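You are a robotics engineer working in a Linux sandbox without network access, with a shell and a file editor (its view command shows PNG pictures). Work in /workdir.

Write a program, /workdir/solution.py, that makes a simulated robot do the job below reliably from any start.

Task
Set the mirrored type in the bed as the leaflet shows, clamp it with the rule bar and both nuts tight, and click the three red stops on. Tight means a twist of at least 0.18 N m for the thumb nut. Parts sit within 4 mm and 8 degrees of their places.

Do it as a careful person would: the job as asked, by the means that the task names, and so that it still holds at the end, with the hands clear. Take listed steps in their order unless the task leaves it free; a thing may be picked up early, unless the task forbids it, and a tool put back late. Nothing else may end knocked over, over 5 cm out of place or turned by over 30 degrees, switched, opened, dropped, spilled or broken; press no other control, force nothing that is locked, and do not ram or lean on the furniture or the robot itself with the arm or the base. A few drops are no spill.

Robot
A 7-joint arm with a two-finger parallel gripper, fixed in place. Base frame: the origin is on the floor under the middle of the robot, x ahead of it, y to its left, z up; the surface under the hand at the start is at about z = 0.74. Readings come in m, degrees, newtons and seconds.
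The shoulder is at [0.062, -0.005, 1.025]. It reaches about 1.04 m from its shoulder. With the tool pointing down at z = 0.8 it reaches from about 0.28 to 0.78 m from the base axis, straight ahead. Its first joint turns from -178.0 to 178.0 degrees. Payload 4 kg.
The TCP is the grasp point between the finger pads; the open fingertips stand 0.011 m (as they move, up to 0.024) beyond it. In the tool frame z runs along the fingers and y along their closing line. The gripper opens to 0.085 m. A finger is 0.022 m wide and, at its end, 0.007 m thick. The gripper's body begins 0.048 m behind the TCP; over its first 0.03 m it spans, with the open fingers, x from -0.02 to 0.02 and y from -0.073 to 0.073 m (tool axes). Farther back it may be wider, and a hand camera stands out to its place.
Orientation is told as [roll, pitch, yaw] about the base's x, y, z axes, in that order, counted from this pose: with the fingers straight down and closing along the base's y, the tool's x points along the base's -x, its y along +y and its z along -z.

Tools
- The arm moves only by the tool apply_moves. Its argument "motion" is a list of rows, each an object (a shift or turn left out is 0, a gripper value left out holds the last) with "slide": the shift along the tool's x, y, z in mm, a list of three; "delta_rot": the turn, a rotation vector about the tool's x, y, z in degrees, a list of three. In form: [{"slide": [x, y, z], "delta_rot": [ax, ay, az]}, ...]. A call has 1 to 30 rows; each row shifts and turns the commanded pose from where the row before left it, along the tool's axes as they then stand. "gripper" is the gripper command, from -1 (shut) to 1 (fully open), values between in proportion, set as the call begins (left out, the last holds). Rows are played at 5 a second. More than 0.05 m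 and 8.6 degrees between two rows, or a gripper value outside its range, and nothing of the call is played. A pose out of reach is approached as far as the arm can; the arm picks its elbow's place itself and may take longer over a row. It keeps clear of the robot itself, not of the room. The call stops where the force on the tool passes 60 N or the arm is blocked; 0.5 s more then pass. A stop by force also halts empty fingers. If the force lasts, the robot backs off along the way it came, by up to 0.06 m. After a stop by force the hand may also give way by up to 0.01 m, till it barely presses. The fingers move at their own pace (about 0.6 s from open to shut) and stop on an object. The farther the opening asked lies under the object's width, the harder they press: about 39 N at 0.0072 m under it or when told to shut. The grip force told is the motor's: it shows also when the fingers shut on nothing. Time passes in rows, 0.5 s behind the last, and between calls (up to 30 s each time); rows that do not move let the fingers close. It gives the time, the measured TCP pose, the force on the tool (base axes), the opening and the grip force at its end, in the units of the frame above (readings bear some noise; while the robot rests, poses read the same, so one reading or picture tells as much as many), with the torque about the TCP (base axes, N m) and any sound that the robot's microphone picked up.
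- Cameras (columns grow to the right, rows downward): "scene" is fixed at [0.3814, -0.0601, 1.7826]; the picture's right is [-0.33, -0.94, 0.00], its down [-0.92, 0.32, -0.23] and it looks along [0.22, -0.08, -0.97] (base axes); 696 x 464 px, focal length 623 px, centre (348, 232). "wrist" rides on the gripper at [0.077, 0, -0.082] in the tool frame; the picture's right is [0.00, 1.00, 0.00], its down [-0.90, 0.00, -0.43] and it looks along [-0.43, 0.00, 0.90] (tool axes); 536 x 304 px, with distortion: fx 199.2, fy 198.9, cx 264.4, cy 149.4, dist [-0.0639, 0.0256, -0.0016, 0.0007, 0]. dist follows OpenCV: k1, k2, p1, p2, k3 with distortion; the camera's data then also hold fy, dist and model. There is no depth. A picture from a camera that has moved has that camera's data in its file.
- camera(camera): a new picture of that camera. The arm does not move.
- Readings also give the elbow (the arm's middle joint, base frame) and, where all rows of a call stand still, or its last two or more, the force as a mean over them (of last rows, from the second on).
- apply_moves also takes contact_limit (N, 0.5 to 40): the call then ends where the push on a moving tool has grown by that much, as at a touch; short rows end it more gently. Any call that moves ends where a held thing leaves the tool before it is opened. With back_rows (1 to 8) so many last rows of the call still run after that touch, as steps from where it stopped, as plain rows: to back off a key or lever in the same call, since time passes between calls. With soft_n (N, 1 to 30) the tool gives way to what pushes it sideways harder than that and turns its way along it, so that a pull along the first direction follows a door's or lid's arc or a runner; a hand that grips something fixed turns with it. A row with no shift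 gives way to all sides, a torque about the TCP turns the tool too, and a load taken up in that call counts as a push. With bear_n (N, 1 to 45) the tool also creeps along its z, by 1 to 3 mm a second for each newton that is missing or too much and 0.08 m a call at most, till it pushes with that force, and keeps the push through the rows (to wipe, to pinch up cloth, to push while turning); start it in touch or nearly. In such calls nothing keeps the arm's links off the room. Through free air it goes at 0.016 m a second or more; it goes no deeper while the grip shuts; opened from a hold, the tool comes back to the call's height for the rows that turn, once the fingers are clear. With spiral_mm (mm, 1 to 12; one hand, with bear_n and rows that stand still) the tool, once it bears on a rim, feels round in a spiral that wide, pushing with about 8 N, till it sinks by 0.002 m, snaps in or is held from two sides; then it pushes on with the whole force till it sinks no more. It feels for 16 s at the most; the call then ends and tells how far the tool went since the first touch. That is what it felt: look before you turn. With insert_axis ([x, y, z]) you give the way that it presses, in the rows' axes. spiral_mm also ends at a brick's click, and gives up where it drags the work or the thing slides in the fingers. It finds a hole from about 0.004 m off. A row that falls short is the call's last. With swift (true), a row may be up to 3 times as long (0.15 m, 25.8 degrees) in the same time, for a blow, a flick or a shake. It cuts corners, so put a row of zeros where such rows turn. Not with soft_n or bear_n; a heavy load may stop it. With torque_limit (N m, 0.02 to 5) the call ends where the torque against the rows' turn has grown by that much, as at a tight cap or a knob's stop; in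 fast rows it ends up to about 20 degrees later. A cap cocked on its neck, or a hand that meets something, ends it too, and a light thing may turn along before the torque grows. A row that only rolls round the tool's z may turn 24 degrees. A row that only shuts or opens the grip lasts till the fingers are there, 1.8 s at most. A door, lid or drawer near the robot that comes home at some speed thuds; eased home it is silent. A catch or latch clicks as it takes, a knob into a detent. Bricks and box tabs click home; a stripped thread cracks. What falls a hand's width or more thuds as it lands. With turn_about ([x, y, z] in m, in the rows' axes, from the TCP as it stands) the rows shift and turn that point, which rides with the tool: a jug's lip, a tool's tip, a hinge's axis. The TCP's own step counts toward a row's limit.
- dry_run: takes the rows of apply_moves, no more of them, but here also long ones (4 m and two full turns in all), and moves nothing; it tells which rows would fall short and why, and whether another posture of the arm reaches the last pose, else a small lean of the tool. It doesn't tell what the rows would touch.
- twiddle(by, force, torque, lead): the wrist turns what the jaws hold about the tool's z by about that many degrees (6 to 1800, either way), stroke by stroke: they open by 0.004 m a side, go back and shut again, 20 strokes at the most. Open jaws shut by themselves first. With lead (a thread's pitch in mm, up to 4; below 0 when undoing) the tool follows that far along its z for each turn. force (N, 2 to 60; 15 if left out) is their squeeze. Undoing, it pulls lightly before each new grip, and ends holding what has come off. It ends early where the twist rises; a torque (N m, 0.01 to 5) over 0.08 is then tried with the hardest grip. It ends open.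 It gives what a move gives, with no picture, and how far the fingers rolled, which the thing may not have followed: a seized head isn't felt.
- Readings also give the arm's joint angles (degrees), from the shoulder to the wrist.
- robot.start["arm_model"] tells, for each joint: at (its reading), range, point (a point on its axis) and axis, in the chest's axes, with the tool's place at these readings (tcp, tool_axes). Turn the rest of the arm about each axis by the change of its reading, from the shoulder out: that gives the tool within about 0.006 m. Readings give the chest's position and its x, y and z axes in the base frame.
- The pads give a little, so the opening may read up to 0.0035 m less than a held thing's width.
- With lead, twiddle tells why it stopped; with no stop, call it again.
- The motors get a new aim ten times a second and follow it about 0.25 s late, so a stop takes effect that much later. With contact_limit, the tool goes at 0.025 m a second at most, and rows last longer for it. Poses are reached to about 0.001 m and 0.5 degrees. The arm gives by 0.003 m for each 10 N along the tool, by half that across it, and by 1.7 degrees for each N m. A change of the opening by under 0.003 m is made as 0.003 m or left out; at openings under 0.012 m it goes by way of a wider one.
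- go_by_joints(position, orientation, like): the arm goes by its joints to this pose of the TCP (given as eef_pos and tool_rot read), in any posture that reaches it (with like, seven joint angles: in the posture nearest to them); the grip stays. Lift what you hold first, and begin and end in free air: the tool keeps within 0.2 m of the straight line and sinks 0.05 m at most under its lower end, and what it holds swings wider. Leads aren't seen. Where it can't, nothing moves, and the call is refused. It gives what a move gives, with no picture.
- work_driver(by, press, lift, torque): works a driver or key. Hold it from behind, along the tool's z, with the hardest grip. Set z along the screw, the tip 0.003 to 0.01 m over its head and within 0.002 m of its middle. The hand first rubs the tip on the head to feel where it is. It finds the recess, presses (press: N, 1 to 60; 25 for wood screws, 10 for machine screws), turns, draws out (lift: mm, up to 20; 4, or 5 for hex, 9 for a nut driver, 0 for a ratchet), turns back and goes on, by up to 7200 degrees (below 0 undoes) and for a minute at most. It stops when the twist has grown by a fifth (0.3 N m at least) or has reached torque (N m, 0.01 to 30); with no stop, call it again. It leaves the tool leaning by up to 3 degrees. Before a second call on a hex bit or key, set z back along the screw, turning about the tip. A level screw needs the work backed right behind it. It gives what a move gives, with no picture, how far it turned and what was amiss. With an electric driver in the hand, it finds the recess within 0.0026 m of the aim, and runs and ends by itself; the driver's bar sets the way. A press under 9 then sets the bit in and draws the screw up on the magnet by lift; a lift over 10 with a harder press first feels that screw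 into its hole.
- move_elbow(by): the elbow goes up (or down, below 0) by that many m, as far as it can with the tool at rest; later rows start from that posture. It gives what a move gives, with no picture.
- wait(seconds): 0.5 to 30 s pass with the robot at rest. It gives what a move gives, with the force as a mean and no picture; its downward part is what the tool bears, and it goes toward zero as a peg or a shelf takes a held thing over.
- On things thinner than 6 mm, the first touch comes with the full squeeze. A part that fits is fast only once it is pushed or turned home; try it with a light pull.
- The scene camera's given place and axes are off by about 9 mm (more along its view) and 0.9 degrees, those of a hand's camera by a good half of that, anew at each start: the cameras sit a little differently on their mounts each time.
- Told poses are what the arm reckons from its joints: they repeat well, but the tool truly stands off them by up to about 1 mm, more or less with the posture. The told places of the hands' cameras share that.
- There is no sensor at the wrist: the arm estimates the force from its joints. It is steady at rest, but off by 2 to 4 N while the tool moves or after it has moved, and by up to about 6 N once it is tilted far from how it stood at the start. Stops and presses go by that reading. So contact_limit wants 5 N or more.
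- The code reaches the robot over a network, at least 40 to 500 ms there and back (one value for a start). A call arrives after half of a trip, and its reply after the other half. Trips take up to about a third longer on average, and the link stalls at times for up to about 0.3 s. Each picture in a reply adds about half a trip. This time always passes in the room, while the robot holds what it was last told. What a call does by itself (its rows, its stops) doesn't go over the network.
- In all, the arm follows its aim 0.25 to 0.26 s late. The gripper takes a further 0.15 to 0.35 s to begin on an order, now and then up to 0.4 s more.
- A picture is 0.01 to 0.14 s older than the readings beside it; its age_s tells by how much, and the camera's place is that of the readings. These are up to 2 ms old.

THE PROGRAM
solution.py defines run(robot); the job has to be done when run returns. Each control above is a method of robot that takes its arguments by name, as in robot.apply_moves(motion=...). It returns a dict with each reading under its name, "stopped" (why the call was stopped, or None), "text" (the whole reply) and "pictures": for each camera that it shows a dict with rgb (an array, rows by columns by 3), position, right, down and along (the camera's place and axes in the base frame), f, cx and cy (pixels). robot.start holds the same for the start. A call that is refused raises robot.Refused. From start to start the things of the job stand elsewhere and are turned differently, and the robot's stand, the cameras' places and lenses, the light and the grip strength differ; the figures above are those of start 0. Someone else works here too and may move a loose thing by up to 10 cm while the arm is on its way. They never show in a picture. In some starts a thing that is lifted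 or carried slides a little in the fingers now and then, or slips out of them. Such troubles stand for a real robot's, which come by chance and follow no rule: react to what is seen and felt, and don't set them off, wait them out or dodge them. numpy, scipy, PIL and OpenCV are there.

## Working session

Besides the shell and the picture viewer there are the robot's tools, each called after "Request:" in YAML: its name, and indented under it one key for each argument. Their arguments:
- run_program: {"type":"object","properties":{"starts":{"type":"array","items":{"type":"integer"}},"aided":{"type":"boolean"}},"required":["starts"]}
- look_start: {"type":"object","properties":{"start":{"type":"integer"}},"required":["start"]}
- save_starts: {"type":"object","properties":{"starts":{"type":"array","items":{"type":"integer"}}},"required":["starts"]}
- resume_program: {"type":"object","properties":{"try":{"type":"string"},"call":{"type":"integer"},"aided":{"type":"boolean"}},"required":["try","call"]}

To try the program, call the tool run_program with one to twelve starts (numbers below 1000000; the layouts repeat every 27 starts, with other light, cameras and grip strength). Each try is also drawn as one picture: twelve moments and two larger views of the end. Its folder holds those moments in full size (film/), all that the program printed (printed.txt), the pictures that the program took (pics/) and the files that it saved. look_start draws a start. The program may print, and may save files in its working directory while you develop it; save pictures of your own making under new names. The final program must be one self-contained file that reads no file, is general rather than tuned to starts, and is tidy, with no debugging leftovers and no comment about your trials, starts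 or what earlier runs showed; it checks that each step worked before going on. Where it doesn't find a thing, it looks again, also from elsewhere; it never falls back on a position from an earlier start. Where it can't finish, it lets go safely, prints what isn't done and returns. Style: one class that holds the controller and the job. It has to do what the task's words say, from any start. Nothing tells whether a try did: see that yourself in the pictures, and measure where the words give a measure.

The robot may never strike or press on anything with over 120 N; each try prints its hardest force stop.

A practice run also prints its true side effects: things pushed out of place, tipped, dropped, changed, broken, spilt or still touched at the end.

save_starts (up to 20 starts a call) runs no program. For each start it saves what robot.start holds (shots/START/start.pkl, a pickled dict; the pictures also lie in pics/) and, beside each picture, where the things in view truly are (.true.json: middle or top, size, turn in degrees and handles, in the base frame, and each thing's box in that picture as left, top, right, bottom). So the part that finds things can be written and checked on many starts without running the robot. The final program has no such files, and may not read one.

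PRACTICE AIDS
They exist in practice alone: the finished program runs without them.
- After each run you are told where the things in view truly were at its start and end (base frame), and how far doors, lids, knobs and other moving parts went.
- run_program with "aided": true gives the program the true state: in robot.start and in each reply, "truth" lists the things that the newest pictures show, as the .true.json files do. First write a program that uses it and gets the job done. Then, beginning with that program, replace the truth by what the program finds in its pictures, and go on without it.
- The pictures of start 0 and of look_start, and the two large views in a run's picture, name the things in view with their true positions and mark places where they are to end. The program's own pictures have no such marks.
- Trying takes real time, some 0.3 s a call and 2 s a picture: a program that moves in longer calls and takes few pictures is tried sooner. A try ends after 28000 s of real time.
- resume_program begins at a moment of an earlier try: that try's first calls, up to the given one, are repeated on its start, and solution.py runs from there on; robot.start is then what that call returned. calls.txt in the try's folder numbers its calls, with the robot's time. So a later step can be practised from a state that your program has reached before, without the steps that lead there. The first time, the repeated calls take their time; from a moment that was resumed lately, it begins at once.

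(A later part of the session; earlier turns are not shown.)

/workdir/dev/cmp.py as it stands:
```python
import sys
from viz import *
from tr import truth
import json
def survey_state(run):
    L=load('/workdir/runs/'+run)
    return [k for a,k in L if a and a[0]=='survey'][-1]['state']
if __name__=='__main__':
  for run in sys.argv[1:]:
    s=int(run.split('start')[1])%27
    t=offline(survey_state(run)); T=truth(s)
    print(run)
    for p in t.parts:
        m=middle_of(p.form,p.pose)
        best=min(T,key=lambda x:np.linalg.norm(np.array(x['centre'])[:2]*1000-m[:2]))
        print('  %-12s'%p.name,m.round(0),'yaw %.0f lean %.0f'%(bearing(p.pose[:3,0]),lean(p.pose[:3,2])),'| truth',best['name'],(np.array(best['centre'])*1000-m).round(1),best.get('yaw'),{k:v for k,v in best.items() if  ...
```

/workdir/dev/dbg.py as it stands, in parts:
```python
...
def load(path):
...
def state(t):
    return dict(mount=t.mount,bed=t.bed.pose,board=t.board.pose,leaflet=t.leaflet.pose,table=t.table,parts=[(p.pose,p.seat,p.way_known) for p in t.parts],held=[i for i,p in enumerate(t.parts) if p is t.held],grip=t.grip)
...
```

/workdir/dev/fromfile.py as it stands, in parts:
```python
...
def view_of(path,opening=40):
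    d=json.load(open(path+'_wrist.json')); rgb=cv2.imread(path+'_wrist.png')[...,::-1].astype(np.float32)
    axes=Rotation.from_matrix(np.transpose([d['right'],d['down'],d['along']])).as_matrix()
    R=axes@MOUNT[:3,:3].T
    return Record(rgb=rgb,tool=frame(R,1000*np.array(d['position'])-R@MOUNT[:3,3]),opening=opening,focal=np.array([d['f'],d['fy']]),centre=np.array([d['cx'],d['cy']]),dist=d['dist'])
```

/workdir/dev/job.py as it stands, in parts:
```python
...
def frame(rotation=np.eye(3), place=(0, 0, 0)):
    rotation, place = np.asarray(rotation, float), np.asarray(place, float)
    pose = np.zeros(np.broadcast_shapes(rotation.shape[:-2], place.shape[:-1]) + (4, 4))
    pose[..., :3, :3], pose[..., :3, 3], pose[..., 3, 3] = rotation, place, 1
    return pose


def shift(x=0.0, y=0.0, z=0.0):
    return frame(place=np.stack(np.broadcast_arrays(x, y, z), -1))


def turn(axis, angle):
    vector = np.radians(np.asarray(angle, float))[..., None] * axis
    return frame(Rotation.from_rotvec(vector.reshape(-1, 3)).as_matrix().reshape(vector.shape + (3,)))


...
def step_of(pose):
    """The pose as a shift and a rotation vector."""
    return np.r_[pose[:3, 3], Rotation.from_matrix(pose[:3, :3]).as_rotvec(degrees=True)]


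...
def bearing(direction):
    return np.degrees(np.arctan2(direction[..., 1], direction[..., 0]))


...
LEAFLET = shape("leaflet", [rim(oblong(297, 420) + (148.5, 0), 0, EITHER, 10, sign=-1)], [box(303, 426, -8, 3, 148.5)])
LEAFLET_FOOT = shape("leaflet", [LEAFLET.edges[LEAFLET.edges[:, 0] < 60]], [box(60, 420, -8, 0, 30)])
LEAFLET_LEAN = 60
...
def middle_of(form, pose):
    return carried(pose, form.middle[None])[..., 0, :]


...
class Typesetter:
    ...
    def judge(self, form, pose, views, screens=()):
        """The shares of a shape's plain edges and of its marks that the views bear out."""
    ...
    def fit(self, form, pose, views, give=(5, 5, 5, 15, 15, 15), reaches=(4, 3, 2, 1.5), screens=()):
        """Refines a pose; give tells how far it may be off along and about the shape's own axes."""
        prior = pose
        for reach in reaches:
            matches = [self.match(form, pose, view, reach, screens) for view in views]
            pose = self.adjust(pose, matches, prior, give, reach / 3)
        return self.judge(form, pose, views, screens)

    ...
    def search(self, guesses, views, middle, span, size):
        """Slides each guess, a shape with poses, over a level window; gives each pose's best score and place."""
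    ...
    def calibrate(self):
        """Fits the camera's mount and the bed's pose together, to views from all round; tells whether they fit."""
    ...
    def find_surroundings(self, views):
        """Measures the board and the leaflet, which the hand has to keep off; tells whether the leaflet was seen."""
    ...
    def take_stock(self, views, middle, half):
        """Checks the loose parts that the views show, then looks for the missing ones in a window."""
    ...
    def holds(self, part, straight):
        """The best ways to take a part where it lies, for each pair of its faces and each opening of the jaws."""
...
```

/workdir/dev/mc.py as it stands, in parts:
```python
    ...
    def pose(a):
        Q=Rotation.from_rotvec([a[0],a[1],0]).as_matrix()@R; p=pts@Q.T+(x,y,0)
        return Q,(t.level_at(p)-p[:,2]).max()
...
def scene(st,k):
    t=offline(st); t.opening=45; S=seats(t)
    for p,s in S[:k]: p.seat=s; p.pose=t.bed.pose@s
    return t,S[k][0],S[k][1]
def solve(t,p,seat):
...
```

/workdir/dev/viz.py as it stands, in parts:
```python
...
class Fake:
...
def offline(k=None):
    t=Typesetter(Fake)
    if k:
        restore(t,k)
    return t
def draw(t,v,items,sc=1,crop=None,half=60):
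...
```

```bash
cd /workdir/dev; cat mc.py; cat fromfile.py; cat viz.py; cat src/d_see.py
```

```text
# Monte Carlo of resting poses after a drop; usage: mc.py make N seed | mc.py run file [ids]
import sys,time,glob
from viz import *
from cmp import survey_state
from simplan import seats
from scipy.optimize import minimize
def surface(form):
    pts=[]
    if form is NUT: 
        return np.vstack([np.c_[circle(r,24),np.full(24,z)] for r in (12.5,8,3) for z in (0,5,NUT_HEIGHT)])
    if form is STOP:
        return np.vstack([np.c_[circle(6.9,24),np.full(24,z)] for z in np.linspace(0,STOP_HEIGHT,12)])
    for lo,hi in form.boxes:
        ax=[np.linspace(a,b,max(int((b-a)/1.5),2)) for a,b in zip(lo,hi)]
        g=np.transpose(grid(*ax)); on=(np.isclose(g,lo)|np.isclose(g,hi)).sum(1)
        pts.append(g[on>=2])
    return np.vstack(pts)
def settle(t,form,R,x,y):
    pts=surface(form)-form.middle*(1,1,.5 if form is BAR else 1)
    def pose(a):
        Q=Rotation.from_rotvec([a[0],a[1],0]).as_matrix()@R; p=pts@Q.T+(x,y,0)
        return Q,(t.level_at(p)-p[:,2]).max()
    a=np.zeros(2)
    for s in (.3,.15,.05):
        a=minimize(lambda a:pose(a)[1],a,method='Nelder-Mead',options=dict(initial_simplex=a+s*np.array([[0,0],[1,0],[0,1]]),xatol=2e-3,fatol=.01)).x
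    Q,z=pose(a); return frame(Q,(x,y,z))@shift(*-form.middle*(1,1,.5 if form is BAR else 1))
def scene(st,k):
    t=offline(st); t.opening=45; S=seats(t)
    for p,s in S[:k]: p.seat=s; p.pose=t.bed.pose@s
    return t,S[k][0],S[k][1]
def solve(t,p,seat):
    log=[]
    for it in range(5):
        pl=t.plan(p,t.holds(p,True),t.bed.pose@seat@p.form.spins)
        if pl: return True,log
        pl=t.plan_regrasp(p)
        if pl: log.append('w%.0f c%.1f>%.0f'%(pl.width,pl.cost,lean(pl.seat[:3,2]))); p.pose=pl.seat; continue
        pl=t.plan_shove(p)
        if not pl: return False,log+['NO PLAN']
        log.append('shove'); p.pose=shift(z=-2)@pl.end
    return False,log+['LOOP']
if __name__=='__main__':
  if sys.argv[1]=='make':
    rng=np.random.default_rng(int(sys.argv[3])); cases=[]
    states=[survey_state(r) for r in sorted(glob.glob('../runs/033_*')+glob.glob('../runs/035_*'))]
    while len(cases)<int(sys.argv[2]):
        st=states[rng.integers(len(states))]; k=rng.integers(16); t,p,seat=scene(st,k)
        if p.pose is None: continue
        m=middle_of(p.form,p.pose); u=max(0,rng.uniform(-.8,1)); xy=(m+u*((t.bed.pose@seat)[:3,3]-m))[:2]+rng.normal(0,25,2)
        if int(sys.argv[3])>=10 and (np.hypot(*xy)<800 or np.hypot(*m[:2])<800): continue
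        R=Rotation.random(random_state=rng).as_matrix() if p.form is not BAR else (turn(Z,rng.uniform(0,360))@turn(X,rng.normal(0,30)))[:3,:3]
        P=settle(t,p.form,R,*xy)
        others=[o for o in t.things(but=[p,t.board,t.bed]) if getattr(o,'seat',None) is None]
        if t.clearance(P[None]@np.eye(4),p.form.boxes,others).min()<-2.5 and p.form.kind in('block','bar'): continue
        if others and min(gaps(solids(P,p.form.boxes),solids(o.pose,o.form.boxes)).min() for o in others)<0: continue
        if gaps(solids(P,p.form.boxes),solids(t.bed.pose,BED.boxes[1:])).min()<0: continue
        if gaps(solids(P,p.form.boxes),solids(t.board.pose,BOARD.boxes[1:])).min()<0: continue
        cases.append((st,k,P))
    pickle.dump(cases,open('mc%s.pkl'%sys.argv[3],'wb'))
  else:
    cases=pickle.load(open(sys.argv[2],'rb')); ids=list(map(int,sys.argv[3:])) or range(len(cases)); bad=0
    for i in ids:
        st,k,P=cases[i]; t,p,seat=scene(st,k); p.pose=P; m=middle_of(p.form,P); t0=time.time()
        ok,log=solve(t,p,seat); bad+=not ok
        print(i,'ok ' if ok else 'BAD',p.name,'r%.0f z%.0f'%(np.hypot(*m[:2]),m[2]-t.table),'up',P[2,:3].round(2),'bed',carried(inverse(t.bed.pose),m[None])[0,:2].round(),log,'%.1fs'%(time.time()-t0),flush=True)
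    print('bad',bad,'of',len(ids))
from viz import *
import json
def view_of(path,opening=40):
    d=json.load(open(path+'_wrist.json')); rgb=cv2.imread(path+'_wrist.png')[...,::-1].astype(np.float32)
    axes=Rotation.from_matrix(np.transpose([d['right'],d['down'],d['along']])).as_matrix()
    R=axes@MOUNT[:3,:3].T
    return Record(rgb=rgb,tool=frame(R,1000*np.array(d['position'])-R@MOUNT[:3,3]),opening=opening,focal=np.array([d['f'],d['fy']]),centre=np.array([d['cx'],d['cy']]),dist=d['dist'])
import sys; sys.path.insert(0,'/workdir/dev')
from job import *
from dbg import *
from sheet import sheet
import pickle
class Fake:
    start=pickle.load(open('/workdir/shots/0/start.pkl','rb'))
    class Refused(Exception): pass
def offline(k=None):
    t=Typesetter(Fake)
    if k:
        restore(t,k)
    return t
def draw(t,v,items,sc=1,crop=None,half=60):
    im=np.clip(v.rgb,0,255).astype(np.uint8); o=np.zeros(2)
    if crop is not None:
        c=t.in_sight(v,np.array([crop],float))[0][0]; o=np.round(c-half)
        im=cv2.warpAffine(im,np.float32([[1,0,-o[0]],[0,1,-o[1]]]),(2*half,2*half))
    im=cv2.resize(im,None,fx=sc,fy=sc,interpolation=cv2.INTER_CUBIC)
    for form,pose in items:
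        cam=v.tool@t.mount
        e=form.edges[showing(form,(inverse(pose)@cam)[:3,3])]
        at,seen=t.in_sight(v,carried(pose,e[:,AT]))
        for p,m in zip((at[seen]-o+.5)*sc-.5,e[seen,MARK]):
            cv2.circle(im,(int(p[0]*16),int(p[1]*16)),8 if sc<3 else 16,(0,255,255) if m else (0,255,0),-1,cv2.LINE_AA,4)
    return im
import dbg; dbg.SAVE=False; dbg.QUIET=False
FORM={**BLOCKS,'bar':BAR,'nut':NUT,'stop':STOP,'bed':BED}
    # ------------------------------------------------------------------------------------- seeing

    def picture(self):
        data = self.robot.camera(camera="wrist")["pictures"]["wrist"]
        axes = Rotation.from_matrix(np.transpose([data["right"], data["down"], data["along"]])).as_matrix()
        return Record(rgb=data["rgb"].astype(np.float32), tool=frame(axes @ MOUNT[:3, :3].T, self.tool[:3, 3]),
                      opening=self.opening, focal=np.array([data["f"], data.get("fy", data["f"])]),
                      centre=np.array([data["cx"], data["cy"]]), dist=data.get("dist", np.zeros(5)))

    def look_at(self, point, distance, heading, slant=20):
        """Takes a picture of a point, as nearly as the arm can from that distance, heading and slant."""
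        turns, slants, scales = grid(np.arange(-180, 180, 15), np.arange(0, 61, 10), (1, 1.25, 1.6, 2.1))
        aim = turn(Z, heading + turns) @ turn(Y, 180 - slants) @ turn(Z, 90) @ shift(z=-distance * scales)
        tools = frame(place=point) @ aim @ turn(X, -8) @ inverse(MOUNT)
        cost = abs(turns) / 30 + abs(slants - slant) / 15 + 4 * (scales - 1) + self.postures(tools)[1]
        order = [k for k in np.argsort(cost)[:150] if cost[k] < np.inf]
        if order:
            clear = self.clearance(tools[order], hand_boxes(self.opening), self.things()).min(1) > 15
            for tool in [tool for tool in tools[order][clear] if self.raised(tool, -8)[2, 3] == tool[2, 3]][:3]:
                if self.travel(tool):
                    return [self.picture()]
        return []

    def look_round(self, point, distance, slant):
        return [view for heading in (90, 180, 270) for view in self.look_at(point, distance, heading, slant)]

    def in_sight(self, view, points, margin=3):
        """Where points of the base frame show in a view, and whether they are in it and clear of the hand."""
        at = pixels(view, carried(inverse(view.tool @ self.mount), points))
        fingers = hand_boxes(view.opening)[:8] + np.array([-1, 1])[:, None] * (1, 0, 1)
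        seen = inside(view, at, margin)
        seen[seen] = ~hidden(carried(inverse(view.tool), points[seen]), self.mount[:3, 3], fingers)
        return at, seen

    def match(self, form, pose, view, reach, screens=()):
        """Pairs a shape's edges that show in a view with the steps in colour next to them."""
        camera = view.tool @ self.mount
        edges = form.edges[showing(form, (inverse(pose) @ camera)[:3, 3])]
        points = carried(pose, edges[:, AT])
        at, seen = self.in_sight(view, points)
        for thing in screens:
            back = inverse(thing.pose)
            seen &= ~hidden(carried(back, points), (back @ camera)[:3, 3], thing.form.boxes)
        edges, at = edges[seen], at[seen]
        along = pixels(view, carried(inverse(camera) @ pose, edges[:, AT] + 0.1 * edges[:, ALONG])) - at
        normal = along[:, ::-1] * (-1, 1) / (np.linalg.norm(along, axis=1, keepdims=True) + 1e-9)
        offset, contrast = nearest_edges(view, at, normal, edges[:, SIGN], reach) if len(at) else np.zeros((2, 0))
        return Record(view=view, edges=edges, normal=normal, found=at + offset[:, None] * normal, offset=offset,
                      weight=contrast ** 2 / (contrast ** 2 + 0.03 ** 2))

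    def adjust(self, pose, matches, prior, give, scale, with_mount=False):
        """Moves a pose, and on request the camera's mount, so that matched edges fall on their steps."""
        stiffness = np.diag(1 / np.square([*give, 5, 5, 5, 0.6, 0.6, 0.6]))
        for _ in range(4):
            normal = stiffness.copy()
            pull = stiffness @ np.r_[step_of(inverse(prior) @ pose), step_of(inverse(MOUNT) @ self.mount)]
            for m in matches:
                seen_as = inverse(m.view.tool @ self.mount) @ pose
                points = carried(seen_as, m.edges[:, AT])
                miss = ((pixels(m.view, points) - m.found) * m.normal).sum(1)
                slope = np.c_[m.normal, -(m.normal * points[:, :2]).sum(1) / points[:, 2]]
                slope *= m.view.focal[0] / points[:, 2:]
                own = slope @ seen_as[:3, :3]
                rates = np.c_[own, np.radians(np.cross(m.edges[:, AT], own)),
                              -slope * with_mount, -np.radians(np.cross(points, slope)) * with_mount]
                weight = m.weight / (1 + (miss / scale) ** 2)
                normal += rates.T @ (rates * weight[:, None])
                pull += rates.T @ (weight * miss)
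            step = -np.linalg.solve(normal, pull)
            pose = pose @ pose_of(step[:6])
            if with_mount:
                self.mount = self.mount @ pose_of(step[6:])
        return pose

    def judge(self, form, pose, views, screens=()):
        """The shares of a shape's plain edges and of its marks that the views bear out."""
        matches = [self.match(form, pose, view, 2, screens) for view in views]
        hits = np.concatenate([[], *(m.weight * np.exp(-0.5 * (m.offset / 0.8) ** 2) for m in matches)])
        marks = np.concatenate([[], *(m.edges[:, MARK] for m in matches)]) > 0
        return Record(form=form, pose=pose, count=len(hits), share=hits.sum() / (len(hits) + 10),
                      mark_share=hits[marks].sum() / (marks.sum() + 5),
                      proof=(hits - 0.25).sum() / np.sqrt(len(hits) + 10))

    def fit(self, form, pose, views, give=(5, 5, 5, 15, 15, 15), reaches=(4, 3, 2, 1.5), screens=()):
        """Refines a pose; give tells how far it may be off along and about the shape's own axes."""
        prior = pose
        for reach in reaches:
            matches = [self.match(form, pose, view, reach, screens) for view in views]
            pose = self.adjust(pose, matches, prior, give, reach / 3)
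        return self.judge(form, pose, views, screens)

    def from_above(self, view, middle, half, size):
        """A view laid onto the level plane through a point; rows run along x and columns along y."""
        x, y = np.meshgrid(*[middle[k] + size * np.arange(-half[k], half[k] + 1) for k in (0, 1)], indexing="ij")
        points = np.dstack([x, y, np.full(x.shape, middle[2])])
        at = pixels(view, carried(inverse(view.tool @ self.mount), points))
        coarse = self.in_sight(view, points[::4, ::4].reshape(-1, 3))[1].reshape(x[::4, ::4].shape)
        known = cv2.erode(coarse.astype(np.uint8), np.ones((3, 3), np.uint8))
        return sampled(view.rgb, at), cv2.resize(known, x.shape[::-1], interpolation=cv2.INTER_NEAREST)

    def search(self, guesses, views, middle, span, size):
        """Slides each guess, a shape with poses, over a level window; gives each pose's best score and place."""
        steps = np.ceil(np.array(span) / size).astype(int)
        border = int(max(np.linalg.norm(carried(poses, form.corners) - middle, axis=-1).max()
                         for form, poses in guesses) * 1.4 / size) + 2
        totals = [np.zeros((len(poses), *(2 * steps + 1)), np.float32) for _, poses in guesses]
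        counts = [np.zeros(len(poses)) for _, poses in guesses]
        for view in views:
            maps = edge_maps(*self.from_above(view, middle, 2 * (steps + border), size / 2))
            windows = sliding_window_view(maps, 2 * steps + 1, axis=(1, 2))
            eye = (view.tool @ self.mount)[:3, 3]
            for (form, poses), total, count in zip(guesses, totals, counts):
                shows = showing(form, carried(inverse(poses), eye[None])[:, 0])
                rays = [carried(poses, form.edges[:, AT] + k * form.edges[:, ALONG]) - eye for k in (0, 0.1)]
                at, ahead = [(eye - middle + ray * (middle[2] - eye[2]) / ray[..., 2:])[..., :2] for ray in rays]
                layer = np.round((bearing(ahead - at) - np.where(form.edges[:, SIGN] < 0, -90, 90)) / 22.5) % 16
                layer = (layer + 16 * abs(form.edges[:, SIGN])).astype(int)
                cell = np.clip(np.round(at / size).astype(int) + border, 0, 2 * border)
                for k, shown in enumerate(shows):
                    total[k] += windows[layer[k, shown], cell[k, shown, 0], cell[k, shown, 1]].sum(0)
                count += shows.sum(1)
        results = []
        for (form, poses), total, count in zip(guesses, totals, counts):
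            flat = total.reshape(len(poses), -1)
            offset = (np.transpose(np.unravel_index(flat.argmax(1), total.shape[1:])) - steps) * size
            results.append((flat.max(1) / np.sqrt(count + 20), shift(*offset.T) @ poses))
        return results
```

```bash
cd /workdir/dev; cat src/c_arm.py; sed -n 130,340p src/a_shapes.py
```

```text
class Typesetter:
    """The controller and the job. A step that can't be done raises RuntimeError."""

    def __init__(self, robot):
        self.robot = robot
        model = robot.start["arm_model"]
        joints = 1000 * np.array(model["point"])
        self.shoulder = 1000 * np.array(robot.start["chest position"]) + (*joints[0, :2], joints[1, 2])
        self.links = np.linalg.norm(np.diff([*joints[1::2], 1000 * np.array(model["tcp"])], axis=0), axis=1)
        self.limits = np.array(model["range"])
        self.mount = MOUNT
        self.table = 740.0
        self.bed, self.board, self.leaflet = (Record(form=form, pose=None) for form in (BED, BOARD, LEAFLET))
        self.walls = Record(form=WALLS, pose=shift(590, 230, self.table))  # Taken as near, till the board is found.
        forms = [*BLOCKS.items(), ("rule bar", BAR), ("first nut", NUT), ("second nut", NUT),
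                 ("first stop", STOP), ("second stop", STOP), ("third stop", STOP)]
        self.parts = [Record(name=name, form=form, pose=None, last_seen=None, way_known=False, seat=None, fast=False)
                      for name, form in forms]
        self.blocks, (self.bar,), self.nuts, self.stops = (
            [part for part in self.parts if part.form.kind == kind] for kind in ("block", "bar", "nut", "stop"))
        self.held = self.grip = self.held_width = None
        self.untouched = True
        self.bed_share = 0.45
        self.failed_poses = []
        self.note(robot.start)

    # ---------------------------------------------------------------------------------------- arm

    def note(self, reply):
        """Keeps a reply's readings; tells whether the call ran to its end."""
        self.reply = reply
        self.tool = frame(Rotation.from_euler("xyz", reply["tool_rot"], degrees=True).as_matrix(),
                          1000 * np.array(reply["eef_pos"])) @ DOWN
        self.joints = np.array(reply["joint angles"])
        self.opening = 1000 * reply["grip_width"]
        self.force = np.array(reply["ft_force"])
        DBG(arm=(reply['time_s'], self.joints, self.tool, reply['elbow'], self.force, reply['stopped']))
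        return not reply["stopped"]

    def postures(self, tools):
        """The easiest joint angles for each tool pose, and their strain: infinite if there are none."""
        upper, fore, hand = self.links
        swivel = np.radians([0, 15, -15, 30, -30, 45, -45, 60, -60])[:, None, None]
        line = tools[:, :3, 3] - hand * tools[:, :3, 2] - self.shoulder
        span = np.linalg.norm(line, axis=1, keepdims=True)
        line, spare, span = line / span, upper + fore - span[:, 0], np.minimum(span, upper + fore - 1)
        side = np.cross(line, Z) / np.hypot(line[:, :1], line[:, 1:2])
        ahead = (span ** 2 + upper ** 2 - fore ** 2) / (2 * span)
        elbow = ahead * line + np.sqrt(np.maximum(upper ** 2 - ahead ** 2, 0)) * (
            np.cos(swivel) * np.cross(side, line) + np.sin(swivel) * side)
        q1, q2 = bearing(elbow), lean(elbow / upper)
        arm = (turn(Z, q1) @ turn(Y, q2))[..., :3, :3]
        forearm = ((span * line - elbow)[..., None, :] @ arm)[..., 0, :] / fore
        q3, q4 = -bearing(forearm), lean(forearm)
        arm = arm @ (turn(Z, -q3) @ turn(Y, q4))[..., :3, :3]
        wrist = np.swapaxes(arm, -1, -2) @ (tools @ turn(Z, 180))[:, :3, :3]
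        q5, q6, q7 = -bearing(wrist[..., 2]), lean(wrist[..., 2]), -bearing(wrist[..., 2, :] * (-1, 1, 0))
        joints = wrapped(np.concatenate([np.stack([q1, q2, q3, q4, q5 + flip, q6 * way, q7 + flip], -1)
                                         for flip, way in ((0, 1), (180, -1))]))
        room = np.minimum(joints - self.limits[:, 0], self.limits[:, 1] - joints)[..., [0, 1, 2, 4, 5, 6]].min(-1)
        strain = ((np.tile(swivel[..., 0], (2, 1)) / 0.8) ** 2 + (joints[..., 4] / 130) ** 2 + np.exp(-room / 12)
                  + 2 * np.exp(-np.maximum(joints[..., 5], 0) / 12) + 2 * np.exp(-np.maximum(spare, 0) / 12))
        strain[(room < 5) | (spare < 8) | (joints[..., 3] > self.limits[3, 1] - 5)] = np.inf
        strain[self.elbow_room(joints) < 10] = np.inf
        best = strain.argmin(0), np.arange(len(tools))
        return joints[best], strain[best]

    def tool_at(self, joints):
        pose = frame(place=self.shoulder)
        for k, (link, way) in enumerate(zip(self.links, (1, -1, -1))):
            pose = pose @ turn(Z, way * joints[..., 2 * k]) @ turn(Y, joints[..., 2 * k + 1]) @ shift(z=link)
        return pose @ turn(Z, 180 - joints[..., 6])

    def elbow_room(self, joints):
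        """How much nearer the elbow may come to the wall at the right."""
        elbow = self.shoulder[1] + self.links[0] * np.sin(np.radians(joints[..., :2])).prod(-1)
        return elbow - 40 - carried(self.walls.pose, WALLS.boxes[0])[1, 1]

    def rows(self, poses, pace):
        """Rows that lead from the tool's pose through the given ones, at most so many mm each."""
        rows, here = [], self.tool
        for pose in poses:
            step = step_of(inverse(here) @ pose)
            count = int(max(np.linalg.norm(step[:3]) / pace, np.linalg.norm(step[3:]) / min(8, pace))) + 1
            for k in range(count):
                row = step_of(inverse(pose_of(step * k / count)) @ pose_of(step * (k + 1) / count))
                rows.append({"slide": row[:3].tolist(), "delta_rot": row[3:].tolist()})
            here = pose
        return rows

    def play(self, rows, **options):
        return all(self.note(self.robot.apply_moves(motion=rows[k:k + 30], **options)) for k in range(0, len(rows), 30))

    def move(self, pose, pace=15, **options):
        return self.play(self.rows([pose], pace) + [{}], **options)

    def nudge(self, vector, pace=2, **options):
        """Shifts the commanded pose, which under load is not the measured one."""
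        return self.move(frame(place=vector) @ self.tool, pace, **options)

    def trim(self, pose, near):
        """Takes up most of what the joints' friction has left of a move through free air."""
        for _ in range(2):
            miss = step_of(inverse(self.tool) @ pose)
            if max(np.linalg.norm(miss[:3]), np.linalg.norm(miss[3:])) > near:
                self.move(between(self.tool, pose, 0.7))

    def set_opening(self, opening):
        self.play([{}], gripper=float(np.clip(2 * opening / FULL_OPENING - 1, -1, 1)))

    # ---------------------------------------------------------------------------------- clearance

    def things(self, but=()):
        return [thing for thing in (self.bed, self.board, self.leaflet, self.walls, *self.parts)
                if thing.pose is not None and thing is not self.held and not any(thing is other for other in but)]

    def clearance(self, poses, boxes, things):
        """The gaps that boxes, at each of the poses, leave to the table and to the given things."""
        gap = carried(poses, corners(boxes))[..., 2].reshape(len(poses), len(boxes), 8).min(2) - self.table
        moving, half = solids(poses, boxes)
        extent = (abs(moving[..., :3, :3]) * half[:, None]).sum(-1)
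        for thing in things:
            points = carried(thing.pose, thing.form.corners)
            near = ((moving[..., :3, 3] + extent > points.min(0) - 25)
                    & (moving[..., :3, 3] - extent < points.max(0) + 25)).all(-1)
            if near.any():
                first = moving[near], np.broadcast_to(half, extent.shape)[near]
                gap[near] = np.minimum(gap[near], gaps(first, solids(thing.pose, thing.form.boxes)))
        return gap

    def raised(self, tool, spare=0.0):
        """The pose, or one straight above it, where the hand and its load pass over all that lies about."""
        points = corners(hand_boxes(self.opening))
        if self.held:
            points = np.vstack([points, carried(self.grip, self.held.form.corners)])
        return shift(z=max(self.table + 56 + spare - carried(tool, points)[:, 2].min(), 0)) @ tool

    def passes(self, poses):
        """Whether a way keeps off the leaflet and the walls, or at least comes no nearer than it begins."""
        things = [thing for thing in (self.leaflet, self.walls) if thing.pose is not None]
        poses = np.array([between(a, b, share) for a, b in zip(poses, poses[1:]) for share in (0, 0.33, 0.67, 1)])
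        gap = self.clearance(poses, hand_boxes(self.opening), things).min(1)
        if self.held:
            gap = np.minimum(gap, self.clearance(poses @ self.grip, self.held.form.boxes, things).min(1))
        return gap.min() > min(2, gap[0] - 2)

    def route(self, goal, posture):
        """Poses that lead over everything to the goal, turning the way that the wrist allows."""
        start, end = self.raised(self.tool), self.raised(goal)
        span = max(abs(posture - self.joints).max() / 20, np.linalg.norm(end[:3, 3] - start[:3, 3]) / 80)
        shares = np.linspace(0, 1, int(span) + 3)[1:-1, None]
        turns = self.tool_at(self.joints + shares * (posture - self.joints))
        if np.linalg.norm(step_of(inverse(start) @ end)[3:]) < 100 and abs(posture - self.joints)[6] < 150:
            turns = np.array([between(start, end, share) for share in shares[:, 0]])
        for detour, way in itertools.product((0, 30, 60, 100, 150), ((-1, 0, 0.5), (0, 1, 0.3))):
            places = start[:3, 3] + shares * (end - start)[:3, 3]
            places += detour * np.minimum(5 * shares * (1 - shares), 1) * way
            poses = [start, *map(self.raised, frame(turns[:, :3, :3], places)), end, goal]
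            if self.passes(poses):
                return poses
        return None

    def elbow_passes(self, poses, far):
        """Whether the elbow keeps off the wall as the arm follows a way with the least motion of its joints."""
        joints, bent = self.joints, abs(self.joints[5])
        for (start, end), share in itertools.product(zip([self.tool, *poses], poses), np.linspace(0.2, 1, 5)):
            here, *tools = self.tool_at(joints + 0.1 * np.eye(8, 7, -1))
            *steps, step = (step_of(inverse(here) @ tool) for tool in (*tools, between(start, end, share)))
            joints = joints + 0.1 * np.linalg.pinv(np.transpose(steps)) @ step
            # Where the wrist comes straight on a far way, the elbow may swing right out to either side.
            straight = far and joints[5] * np.sign(self.joints[5]) < min(8, bent - 5)
            if self.elbow_room(np.array([-90, 90]) if straight else joints) < min(self.elbow_room(self.joints) - 5, 0):
                DBG('elbow', self.joints.round(), joints.round())
                return False
        return True

    def reaches(self, poses):
        steps = [step_of(inverse(a) @ b) for a, b in zip([self.tool, *poses], poses)]
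        try:
            reply = self.robot.dry_run(motion=[{"slide": s[:3].tolist(), "delta_rot": s[3:].tolist()} for s in steps])
        except self.robot.Refused:
            return False
        return "would fall short" not in reply

    def go_by_joints(self, goal):
        """Changes the arm's posture, well above the work, on the way to a pose over the goal."""
        for spare, back in ((60, 0), (100, 40), (150, 100), (220, 160)):
            start, end = (self.raised(shift(-back * (pose[0, 3] > 550), back * (pose[1, 3] < 0)) @ pose, spare)
                          for pose in (self.tool, goal))
            (posture,), (strain,) = self.postures(end[None])
            joints = np.linspace(self.joints, posture, 12)
            swing, room = self.tool_at(joints), self.elbow_room(joints)
            swing = frame(place=np.linspace(start - swing[0], 0, 12)[:, :3, 3]) @ swing
            if strain < np.inf and room.min() > min(room[0] - 5, 0) and self.passes(swing) and all(
                    self.raised(pose, 20)[2, 3] == pose[2, 3] for pose in swing):
                self.play(self.rows([self.raised(self.tool), start], 25))
                angles = Rotation.from_matrix((end @ DOWN)[:3, :3]).as_euler("xyz", degrees=True)
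                try:
                    return self.note(self.robot.go_by_joints(position=(end[:3, 3] / 1000).tolist(),
                                                             orientation=angles.tolist(), like=posture.tolist()))
                except self.robot.Refused:
                    DBG('joints refused', self.joints.round(), posture.round())
                    continue
        return False

    def travel(self, goal, then=()):
        """Goes through free air to the goal, in a posture from which the further poses are in reach."""
        (posture,), (strain,) = self.postures(goal[None])
        if strain == np.inf:
            return False
        for by_joints in (False, True):
            if by_joints and not self.go_by_joints(goal):
                return False
            poses = self.route(goal, posture)
            if poses and self.elbow_passes(poses, not by_joints) and self.reaches([*poses, *then]):
                eased = between(goal, poses[-3], min(8 / (np.linalg.norm((goal - poses[-3])[:3, 3]) + 1e-6), 0.3))
                poses = [*poses[:-2], eased, goal] if np.allclose(poses[-2], goal) else poses
                if not self.play(self.rows(poses, 22 if self.held else 40) + [{}]):
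                    return False
                if abs(self.joints[2]) > 25 and abs(posture[2]) < 5:
                    self.note(self.robot.move_elbow(by=0.3))
                self.trim(goal, 2)
                return np.linalg.norm((goal - self.tool)[:3, 3]) < 4
        return False

    heights = low + (high - low) * (np.arange(count) + 0.5) / count
    return np.array([[*corner, z, *Z, *walls[k - 1], *walls[k], rule, 0, mark]
                     for k, corner in enumerate(outline) for z in heights])


def post(radius, height, spacing, mark=0):
    """Edges of a round post that stands on something."""
    return np.vstack([rim(circle(radius), height, EITHER, spacing, mark=mark),
                      rim(circle(radius), 0, BOTH, spacing, mark=mark),
                      seams(circle(radius), 0, height, OUTLINE, round(height / spacing), mark)])


def placed(edges, x, y):
    return edges + np.r_[x, y, np.zeros(13)]


def box(length, width, low, high, x=0.0, y=0.0):
    return [[x - length / 2, y - width / 2, low], [x + length / 2, y + width / 2, high]]


def corners(boxes):
    picks = np.array(list(itertools.product((0, 1), repeat=3)))
    return boxes[:, picks, np.arange(3)].reshape(-1, 3)


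def shape(kind, edges, boxes, spins=(0,), **more):
    """Spins are the turns about its own z after which the shape looks the same."""
    boxes = np.array(boxes, float)
    points = corners(boxes)
    return Record(kind=kind, edges=np.vstack(edges), boxes=boxes, corners=points, spins=turn(Z, spins),
                  middle=(points.min(0) + points.max(0)) / 2, **more)


def pinch(width, length, low, high, axes=frame()):
    """Two opposite faces that the jaws can take: so far apart along y, so long and between these heights."""
    return Record(width=width, half=np.array([length, 0, high - low]) / 2, pose=axes @ shift(z=(low + high) / 2))


def slanted_pinch(lower, upper, slant):
    """Two long edges, given by their y and z, that the jaws can take at a slant."""
    (_, near, height), (_, far, _) = carried(turn(X, -slant), np.array([(0, *lower), (0, *upper)]))
    return pinch(far - near, 20, height - 1.5, height + 1.5, turn(X, slant) @ shift(y=(near + far) / 2))


def block_shape(width, strokes, two_way):
    foot, body = oblong(width, 42), oblong(width, 32)
    ledge, groove = rim(foot, 6, EITHER, 3), rim(body, 6, BOTH, 3)
    edges = [rim(body, 21, EITHER, 3), seams(body, 6, 21, EITHER, 5), seams(foot, 0, 6, EITHER, 2),
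             rim(foot, 0, EITHER, 3, face=-1), ledge[abs(ledge[:, 1]) > 16], groove[abs(groove[:, 3]) > 0.5]]
    for stroke in strokes:
        edges += [rim(stroke, 23, BRINK, 2, sign=1, mark=1), rim(stroke, 21, BOTH, 2, sign=1, mark=1)]
    return shape("block", edges, [box(width, 42, 0, 6), box(width, 32, 6, 21)], (0, 180) if two_way else (0,),
                 width=width,
                 pinches=[pinch(32, width, 6, 21), pinch(42, width, 0, 6), pinch(width, 32, 0, 21, turn(Z, 90)),
                          pinch(23, width, -16, 16, shift(z=11.5) @ turn(X, 90))],
                 rests=[frame(), turn(Y, 90), turn(Y, -90), turn(X, 108.4), turn(X, -108.4), turn(Y, 180)])


# Each block's width, its face as seen from above, and whether it looks the same after a half turn.
HALF_N = np.array([(-11, -13.3), (-6.2, -13.3), (6.8, 6.5), (6.8, -13.3), (11, -13.3)])
BLOCKS = {
    "N": block_shape(25.8, [np.vstack([HALF_N, -HALF_N])], True),
    "I": block_shape(12.8, [mirrored([(4.6, -13.3), (4.6, -10.9), (2.2, -10.9), (2.2, 10.9), (4.6, 10.9),
                                      (4.6, 13.3)])], True),
    "G": block_shape(24.0, [np.vstack([arc(10.1, 13.4, -180, 151, 23), arc(5.7, 8.9, 133, -155, 16),
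                                       [(-0.3, -3.4), (-0.3, 0.9), (-10.1, 0.9)]])], False),
    "H": block_shape(25.0, [mirrored([(6.2, -2.2), (6.2, -13.3), (10.6, -13.3), (10.6, 13.3), (6.2, 13.3),
                                      (6.2, 2.2)])], True),
    "T": block_shape(21.8, [mirrored([(2.3, -13.4), (2.3, 8.9), (9.2, 8.9), (9.2, 13.4)])], False),
    "star": block_shape(15.9, [np.roll(circle(1, 10), 1, 1)[::-1] * ([[2.7], [6.3]] * 5)], False),
    "O": block_shape(27.0, [arc(11.7, 13.4, 0, 345, 24), arc(7.2, 8.9, 345, 0, 24)], True),
    "W": block_shape(34.0, [np.vstack([[(0, 2.2)], mirrored([(4.2, -13.3), (8.2, -13.3), (15, 13.3), (10.9, 13.3),
                                                             (6.1, -6), (1, 13.3)])])], False),
    "L": block_shape(19.0, [[(-7.7, -13.4), (7.7, -13.4), (7.7, 13.4), (3.2, 13.4), (3.2, -9), (-7.7, -9)]], False),
    "moon": block_shape(13.9, [np.vstack([arc(10.4, 10.8, -90, 90, 13, -5), arc(4.8, 7.7, 90, -90, 9, -5)])], False),
}

# The forme as the leaflet shows it, in the bed's frame: each row is set from the +x end of its pocket.
ROWS = {36: ("N", "I", "G", "H", "T"), -36: ("star", "O", "W", "L", "moon")}
POCKET, POCKET_DEPTH = (112.0, 42.8), 4.0
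STUDS, STUD_HEIGHT = ((92, 0), (-92, 0)), 18.0
PINS, PIN_HEIGHT = ((-78, 55), (-36, -72), (36, -72)), 8.5
BED_THICKNESS, BOARD_THICKNESS, BAR_SEAT, BAR_THICKNESS, NUT_HEIGHT, STOP_HEIGHT = 12.0, 9.0, 2.0, 5.0, 10.6, 20.5
THREAD, PITCH = 5.6, 1.0
SNUG, TIGHT, FIRM = 0.2, 0.23, 0.36

BED_RIM = shape("bed", [rim(oblong(230, 170, 8), 0, EITHER, 6, sign=-1)], [box(230, 170, -BED_THICKNESS, 0)])
BED = shape(
    "bed",
    [BED_RIM.edges]
    + [rim(oblong(*POCKET) + (0, y), z, BOTH, 5, sign=sign, wall=-1)
       for y in ROWS for z, sign in ((0, 1), (-POCKET_DEPTH, -1))]
    + [placed(post(3, STUD_HEIGHT - 1, 3), *stud) for stud in STUDS]
    + [placed(post(2.9, PIN_HEIGHT, 2, mark=1), *pin) for pin in PINS],
    [box(230, 170, -BED_THICKNESS, 0)] + [box(6, 6, 0, STUD_HEIGHT, *stud) for stud in STUDS]
    + [box(6, 6, 0, PIN_HEIGHT, *pin) for pin in PINS])
BOARD = shape(
    "board", [rim(oblong(270, 640), 0, EITHER, 10, sign=1)],
    [box(270, 640, -BOARD_THICKNESS, 0)] + [box(46, 9, 0, 8, 108, y) for y in (-50, 50)])
# The board lies in the middle of the table, and walls stand at the table's right and far edges.
WALLS = shape("walls", [np.empty((0, 15))], [box(4000, 1000, -800, 2000, y=-1115), box(1000, 4000, -800, 2000, 920)])
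LEAFLET = shape("leaflet", [rim(oblong(297, 420) + (148.5, 0), 0, EITHER, 10, sign=-1)], [box(303, 426, -8, 3, 148.5)])
LEAFLET_FOOT = shape("leaflet", [LEAFLET.edges[LEAFLET.edges[:, 0] < 60]], [box(60, 420, -8, 0, 30)])
LEAFLET_LEAN = 60
BAR = shape(
    "bar",
    [rim(oblong(214, 38, 8), BAR_THICKNESS, EITHER, 4), rim(oblong(214, 38, 8), 0, BOTH, 8),
     rim(oblong(100, 5), 17, EITHER, 4, mark=1), rim(oblong(100, 5), BAR_THICKNESS, BOTH, 8),
     seams(oblong(100, 5), BAR_THICKNESS, 17, EITHER, 3)]
    + [placed(rim(circle(3.3), BAR_THICKNESS, BRINK, 1.5, wall=0, mark=1), *stud) for stud in STUDS],
    [box(214, 38, 0, BAR_THICKNESS), box(100, 5, BAR_THICKNESS, 17)], (0, 180),
    pinches=[pinch(5, 20, BAR_THICKNESS, 17), pinch(38, 20, 0, BAR_THICKNESS)]
    + [slanted_pinch((-19, 0), (2.5, 17), slant) for slant in (22, 28, 34)],
    rests=[frame(), turn(X, 20), turn(X, -20)])
BAR_SLIDES = shift(np.arange(-84, 85, 6))  # The bar's long edges fit wherever it is put along them.
NUT = shape(
    "nut",
    [rim(circle(12.5), NUT_HEIGHT, EITHER, 2), rim(circle(12.5), 0, EITHER, 2, face=-1),
     seams(circle(12.5), 0, NUT_HEIGHT, OUTLINE, 5)]
    + [rim(circle(3), z, BRINK, 1.5, sign=face, face=face, wall=0, mark=1) for z, face in ((NUT_HEIGHT, 1), (0, -1))],
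    [box(25, 25, 0, NUT_HEIGHT)], range(0, 180, 15), pinches=[pinch(25, 12, 0, NUT_HEIGHT)],
    rests=[frame(), turn(Y, 90), turn(Y, -90)])
STOP = shape(
    "stop",
    [rim(circle(6.7), STOP_HEIGHT, EITHER, 1.5), rim(circle(6.7), 0, EITHER, 1.5, face=-1),
     seams(circle(6.7), 0, STOP_HEIGHT, OUTLINE, 12)],
    [box(13.8, 13.8, 0, STOP_HEIGHT)], range(0, 180, 15),
    pinches=[pinch(13.8, 8, 0, STOP_HEIGHT), pinch(STOP_HEIGHT, 8, -4, 4, shift(z=STOP_HEIGHT / 2) @ turn(X, 90))],
    rests=[frame(), turn(Y, 90), turn(Y, -90)])


def middle_of(form, pose):
    return carried(pose, form.middle[None])[..., 0, :]


def over(thing, points):
    return (abs(carried(inverse(thing.pose), points)[..., :2]) < thing.form.boxes[0, 1, :2] + 0.5).all(-1)


def laid(form, turns, x, y, level):
    """The turned shape with its middle over a spot and its lowest point on a level."""
    poses = turns @ shift(*-form.middle)
    return shift(x, y, level - carried(poses, form.corners)[..., 2].min(-1)) @ poses


# ------------------------------------------------------------------------------------------- hand

FULL_OPENING, HOVER = 85.0, 45.0
SWEEPS = (440, 215), (550, 260)  # How far to either side the camera goes, and from how far it looks.
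MOUNT = frame(Rotation.from_matrix([[0, -0.9026, -0.4305], [1, 0, 0], [0, -0.4305, 0.9026]]).as_matrix(),
              (76.7, 0, -82.1))


def fingertip(opening):
    """How far the fingertips stand beyond the TCP; they swing on links."""
    return np.sqrt(57.5 ** 2 - (opening / 2 - 5.7) ** 2) - 33.3


def hand_boxes(opening):
    """Boxes in the tool frame: the two pads first, then the rest of the fingers, the hand and the wrist."""
    tip, half = fingertip(opening), opening / 2
    finger = [(22, 0, 7, tip - 38, tip), (16, 7, 12, tip - 38, tip - 6), (39, 0, 31, tip - 64, tip - 36)]
    boxes = [box(width, outer - inner, low, high, y=side * (half + (inner + outer) / 2))
             for width, inner, outer, low, high in finger for side in (1, -1)]
    return np.array(boxes + [box(42, 2 * max(half + 31, 66), -100, -52), box(76, 80, -145, -68),
                             box(24, 44, -140, -85, -50), box(94, 94, -350, -140), box(50, 96, -185, -135, 60),
                             box(40, 32, -125, -64, 78), box(30, 20, -130, -85, 50)])


def solids(pose, boxes):
    """Boxes as the poses of their middles and their half sizes."""
    return pose[..., None, :, :] @ frame(place=boxes.mean(1)), (boxes[:, 1] - boxes[:, 0]) / 2


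def gaps(first, second):
    """The least gap between each of the first solids and all of the second, by separating axes."""
    (a, a_half), (b, b_half) = first, second
    relative = inverse(a)[..., None, :, :] @ b
    axes, offset = relative[..., :3, :3], relative[..., :3, 3]
    size, a_half = abs(axes), a_half[:, None]
    gap = np.maximum((abs(offset) - a_half - (size * b_half[:, None]).sum(-1)).max(-1),
                     (abs((axes * offset[..., None]).sum(-2)) - b_half - (size * a_half[..., None]).sum(-2)).max(-1))
    for i, j in itertools.product(range(3), repeat=2):
        i1, i2, j1, j2 = (i + 1) % 3, (i + 2) % 3, (j + 1) % 3, (j + 2) % 3
        across = (abs(offset[..., i2] * axes[..., i1, j] - offset[..., i1] * axes[..., i2, j])
                  - a_half[..., i1] * size[..., i2, j] - a_half[..., i2] * size[..., i1, j]
                  - b_half[:, j1] * size[..., i, j2] - b_half[:, j2] * size[..., i, j1])
        sine = np.sqrt(np.maximum(1 - size[..., i, j] ** 2, 0))
        gap = np.where(sine > 0.05, np.maximum(gap, across / np.maximum(sine, 0.05)), gap)
    return gap.min(-1)


def grasps(form, straight):
    """Ways to hold a shape, all or those from straight above: tool poses in its frame, widths and costs."""
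    ways = []
    if straight:
        pitch, flip, aside, depth = grid([0], (0, 180), np.arange(-9, 10), (2, 3, 4, 5))
    else:
        pitch, flip, aside, depth = grid(np.arange(0, 360, 15), (0, 180), (-8, -4, 0, 4, 8), (-2, 1, 2.5, 4, 7, 10))
    for faces in form.pinches[:1 if straight else None]:
        tools = turn(Y, pitch) @ DOWN @ turn(Z, flip) @ shift(aside, 0, depth - fingertip(faces.width))
        spots = np.transpose(grid(np.linspace(-1, 1, 9), [0], np.linspace(-1, 1, 9))) * faces.half
        spots = carried(inverse(tools), spots)
        cover = ((abs(spots[..., 0]) < 11) & (spots[..., 2] < fingertip(faces.width))).mean(1)
        clear = gaps(solids(faces.pose @ tools, hand_boxes(faces.width + 4)), solids(frame(), form.boxes)).min(1) > 1.5
        cost = 3 * (1 - cover) + 0.04 * abs(aside) - 0.02 * depth + 6 / min(faces.half[::2]) ** 2
        good = clear & (cover > 0.3)
        ways.append(Record(poses=faces.pose @ tools[good], width=faces.width, costs=cost[good]))
    return ways
```

```bash
cd /workdir/dev; cat > y5.py <<'EOF'
from fromfile import *
import glob,os,viz
viz.Fake.start=pickle.load(open('/workdir/shots/260/start.pkl','rb'))
P='/workdir/runs/042_start260/pics/'
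N=sorted(int(os.path.basename(f).split('_')[0]) for f in glob.glob(P+'*_wrist.png'))
V={n:view_of(P+'%03d'%n,85) for n in N if 0<n<105}
dbg.QUIET=True
t=offline(); print(t.shoulder,t.links)
t.bed.pose=shift(459,124,761)@turn(Z,-39); t.board.pose=shift(593,125,749); t.walls.pose=t.board.pose.copy()
cal=iter([[V[n]] for n in (14,17,21,24,29,34,39)])
t.look_at=lambda *a,**k: next(cal)
print(t.calibrate(),step_of(t.bed.pose))
sweep=[V[n] for n in N if 44<=n<=104]
print(t.find_surroundings([V[6],V[10]]+sweep),step_of(t.board.pose),step_of(t.leaflet.pose))
t.look_at=lambda *a,**k: []
t.take_stock(sweep, t.board.pose[:3, 3] + (45, 0, 0), (300, 520))
for p in t.parts: print(p.name, None if p.pose is None else (middle_of(p.form,p.pose).round(), p.pose[2,:3].round(2), round(bearing(p.pose[:3,0]))))
pickle.dump(state(t),open('s260.pkl','wb'))
from mc import scene,solve
t,p,seat=scene(state(t),5); print(p.name,solve(t,p,seat),p.pose[:3,3],len(t.holds(p,True)),len(t.holds(p,False)))
EOF
OMP_NUM_THREADS=1 python y5.py; cat /workdir/shots/260/pics/000_scene.true.json | head -c 3000
```

```text
[  60.     0.  1024.9] [420.73 314.41 309.5 ]
True [459.05 123.5  761.74   0.13  -0.03 -39.03]
True [593.25 124.36 749.73   0.     0.     0.  ] [743.67  35.35 759.65   5.64 -54.31   7.01]
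N (array([745., 370., 755.]), array([ 0.4 , -0.  ,  0.92]), 171)
I (array([555., 468., 751.]), array([-0., -0.,  1.]), 106)
G (array([ 673., -189.,  760.]), array([-0., -0.,  1.]), 158)
H (array([647., 223., 760.]), array([0.01, 0.  , 1.  ]), 9)
T (array([610., 357., 760.]), array([0., 0., 1.]), -36)
star (array([762., 282., 751.]), array([0., 0., 1.]), 70)
O (array([677., 349., 760.]), array([-0.  ,  0.01,  1.  ]), 178)
W (array([713., 457., 758.]), array([-0.04,  0.27,  0.96]), 173)
L (array([644., 274., 760.]), array([-0.01, -0.01,  1.  ]), 97)
moon (array([529., 312., 760.]), array([ 0.  , -0.01,  1.  ]), 104)
rule bar (array([719.,  59., 766.]), array([ 0.07, -0.01,  1.  ]), 100)
first nut (array([ 586., -211.,  746.]), array([0.  , 0.01, 1.  ]), 1)
second nut (array([581., -73., 755.]), array([-0.01,  0.02,  1.  ]), 2)
first stop (array([ 502., -171.,  757.]), array([-1.  ,  0.06,  0.01]), -105)
second stop (array([ 563., -129.,  756.]), array([-0.99, -0.12, -0.  ]), -160)
third stop (array([639.,  18., 756.]), array([-1.  , -0.06,  0.01]), 50)
star (False, ['NO PLAN']) [761.91 282.23 740.89] 0 0
{"time_s": 0.0, "things": [{"name": "type bed", "centre": [0.459, 0.124, 0.764], "size": [0.23, 0.17, 0.03], "yaw": -39.0, "tilt": 0, "foot_top_z": [0.749, 0.779], "box": [238, 222, 370, 318]}, {"name": "letter n block", "centre": [0.745, 0.371, 0.756], "size": [0.026, 0.042, 0.023], "yaw": -9.0, "tilt": 24, "foot_top_z": [0.74, 0.771], "box": [332, 73, 355, 97]}, {"name": "letter i block", "centre": [0.555, 0.468, 0.752], "size": [0.013, 0.042, 0.023], "yaw": 106.0, "tilt": 0, "foot_top_z": [0.74, 0.763], "box": [229, 94, 248, 117]}, {"name": "letter g block", "centre": [0.673, -0.189, 0.761], "size": [0.024, 0.042, 0.023], "yaw": 159.0, "tilt": 0, "foot_top_z": [0.749, 0.772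], "box": [501, 318, 525, 346]}, {"name": "letter h block", "centre": [0.647, 0.223, 0.761], "size": [0.025, 0.042, 0.023], "yaw": -171.0, "tilt": 0, "foot_top_z": [0.749, 0.772], "box": [340, 155, 365, 181]}, {"name": "letter t block", "centre": [0.61, 0.357, 0.761], "size": [0.022, 0.042, 0.023], "yaw": -37.0, "tilt": 0, "foot_top_z": [0.749, 0.772], "box": [287, 117, 300, 140]}, {"name": "star block", "centre": [0.762, 0.283, 0.752], "size": [0.016, 0.042, 0.023], "yaw": 70.0, "tilt": 0, "foot_top_z": [0.74, 0.763], "box": [368, 104, 391, 121]}, {"name": "letter o block", "centre": [0.677, 0.349, 0.761], "size": [0.027, 0.042, 0.023], "yaw": -2.0, "tilt": 0, "foot_top_z": [0.749, 0.772], "box": [312, 98, 336, 124]}, {"name": "letter w block", "centre": [0.714, 0.458, 0.757], "size": [0.034, 0.042, 0.023], "yaw": 173.0, "tilt": 16, "foot_top_z": [0.74, 0.775], "box": [293, 50, 318, 76]}, {"name": "letter l block", "centre": [0.644, 0.274, 0.761], "size": [0.019, 0.042, 0.023], "yaw": 97.0, "tilt": 0, "foot_top_z": [0.749, 0.772], "box": [323, 138, 346, 161]}, {"name": "moon block", "centre": [0.529, 0.313, 0.761], "size": [0.014, 0.042, 0.023], "yaw": 104.0, "tilt": 0, "foot_top_z": [0.749, 0.772], "box": [264, 158, 284, 181]}, {"name": "brass rule bar", "centre": [0.719, 0.06, 0.766], "size": [0.214, 0.038, 0.017], "yaw": -80.0, "tilt": 4, "foot_top_z": [0.749, 0.782], "box": [390, 166, 489, 253]}, {"name": "thumb nut", "centre": [0.581, -0.072, 0.754], "size": [0.025, 0.025, 0.011], "yaw": 152.0, "tilt": 0, "foot_top_z": [0.749, 0.76], "box": [421, 305, 436, 320]}, {"name": "thumb nut", "centre": [0.586, -0.211, 0.745], "size": [0.025, 0.025, 0.011], "yaw": 26.0, "tilt": 0, "foot_top_z": [0.74, 0.751], "box": [475, 366, 491, 382]}, {"name": "lay stop", "centre": [0.563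, -0.128, 0.756], "size": [0.014, 0.014, 0.021], "yaw": -156.0, "tilt": 89, "foot_top_z": [0.746, 0.765], "box": [435, 338, 449, 351]}, {"name": "lay stop", "centre": [0.502, -0.17, 0.756], "size": [0.014, 0.014, 0.021], "yaw": -101.0, "tilt": 89, "foot_top_z": [0.746, 0.765], "box": [424, 380, 439, 393]}]}
```

```bash
cd /workdir/dev; cat > y6.py <<'EOF'
from fromfile import *
import glob,os,viz
viz.Fake.start=pickle.load(open('/workdir/shots/260/start.pkl','rb'))
P='/workdir/runs/042_start260/pics/'
N=sorted(int(os.path.basename(f).split('_')[0]) for f in glob.glob(P+'*_wrist.png'))
V={n:view_of(P+'%03d'%n,85) for n in N if 0<n<105}
t=offline(pickle.load(open('s260.pkl','rb')))
views=[V[6],V[10]]+[V[n] for n in N if 44<=n<=104]
dbg.QUIET=False
wrong=t.leaflet.pose
f=t.judge(LEAFLET,wrong,views); print('wrong',f.share,f.proof,f.count)
middle=t.board.pose[:3, 3] + (250, 0, -3)
turns=turn(Z, np.arange(-21, 22, 3)) @ turn(Y, -LEAFLET_LEAN)
(scores, poses), = t.search([(LEAFLET_FOOT, frame(place=middle) @ turns)], views, middle, (90,260), 4)
for s,p in zip(scores,poses): print(round(s,2),p[:3,3].round(),round(bearing(p[:3,1])-90))
right=shift(830,52,746)@turn(Z,-2)@turn(Y,-60)
f=t.fit(LEAFLET, right, views, (5, 5, 5, 2, 3, 2), (9, 6, 4, 2)); print('right',f.share,f.proof,f.count,step_of(f.pose))
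ims=[draw(t,v,[(LEAFLET,wrong),(LEAFLET,f.pose)]) for v in views]
rows=[np.hstack(ims[k:k+4]) for k in range(0,20,4)]
cv2.imwrite('a.png',cv2.resize(np.vstack(rows)[...,::-1],None,fx=.8,fy=.8,interpolation=cv2.INTER_AREA))
EOF
OMP_NUM_THREADS=1 python y6.py
```

```text
wrong 0.4403634245603581 3.8906234771536283 381
0.64 [755. -40. 747.] -21
0.73 [791.  76. 747.] -18
0.76 [779.  52. 747.] -15
0.75 [751. -52. 747.] -12
1.52 [751.  52. 747.] -9
1.8 [751. 104. 747.] -6
3.57 [807.  48. 747.] -3
2.14 [811.  44. 747.] 0
2.41 [751. -12. 747.] 3
3.62 [751.  36. 747.] 6
3.35 [755.  20. 747.] 9
2.06 [763. -20. 747.] 12
1.64 [775. -48. 747.] 15
1.31 [791. -92. 747.] 18
1.12 [799. -88. 747.] 21
right 0.7799556512311144 8.8602050945612 260 [812.26  51.67 751.77  -1.03 -60.62  -2.01]
```

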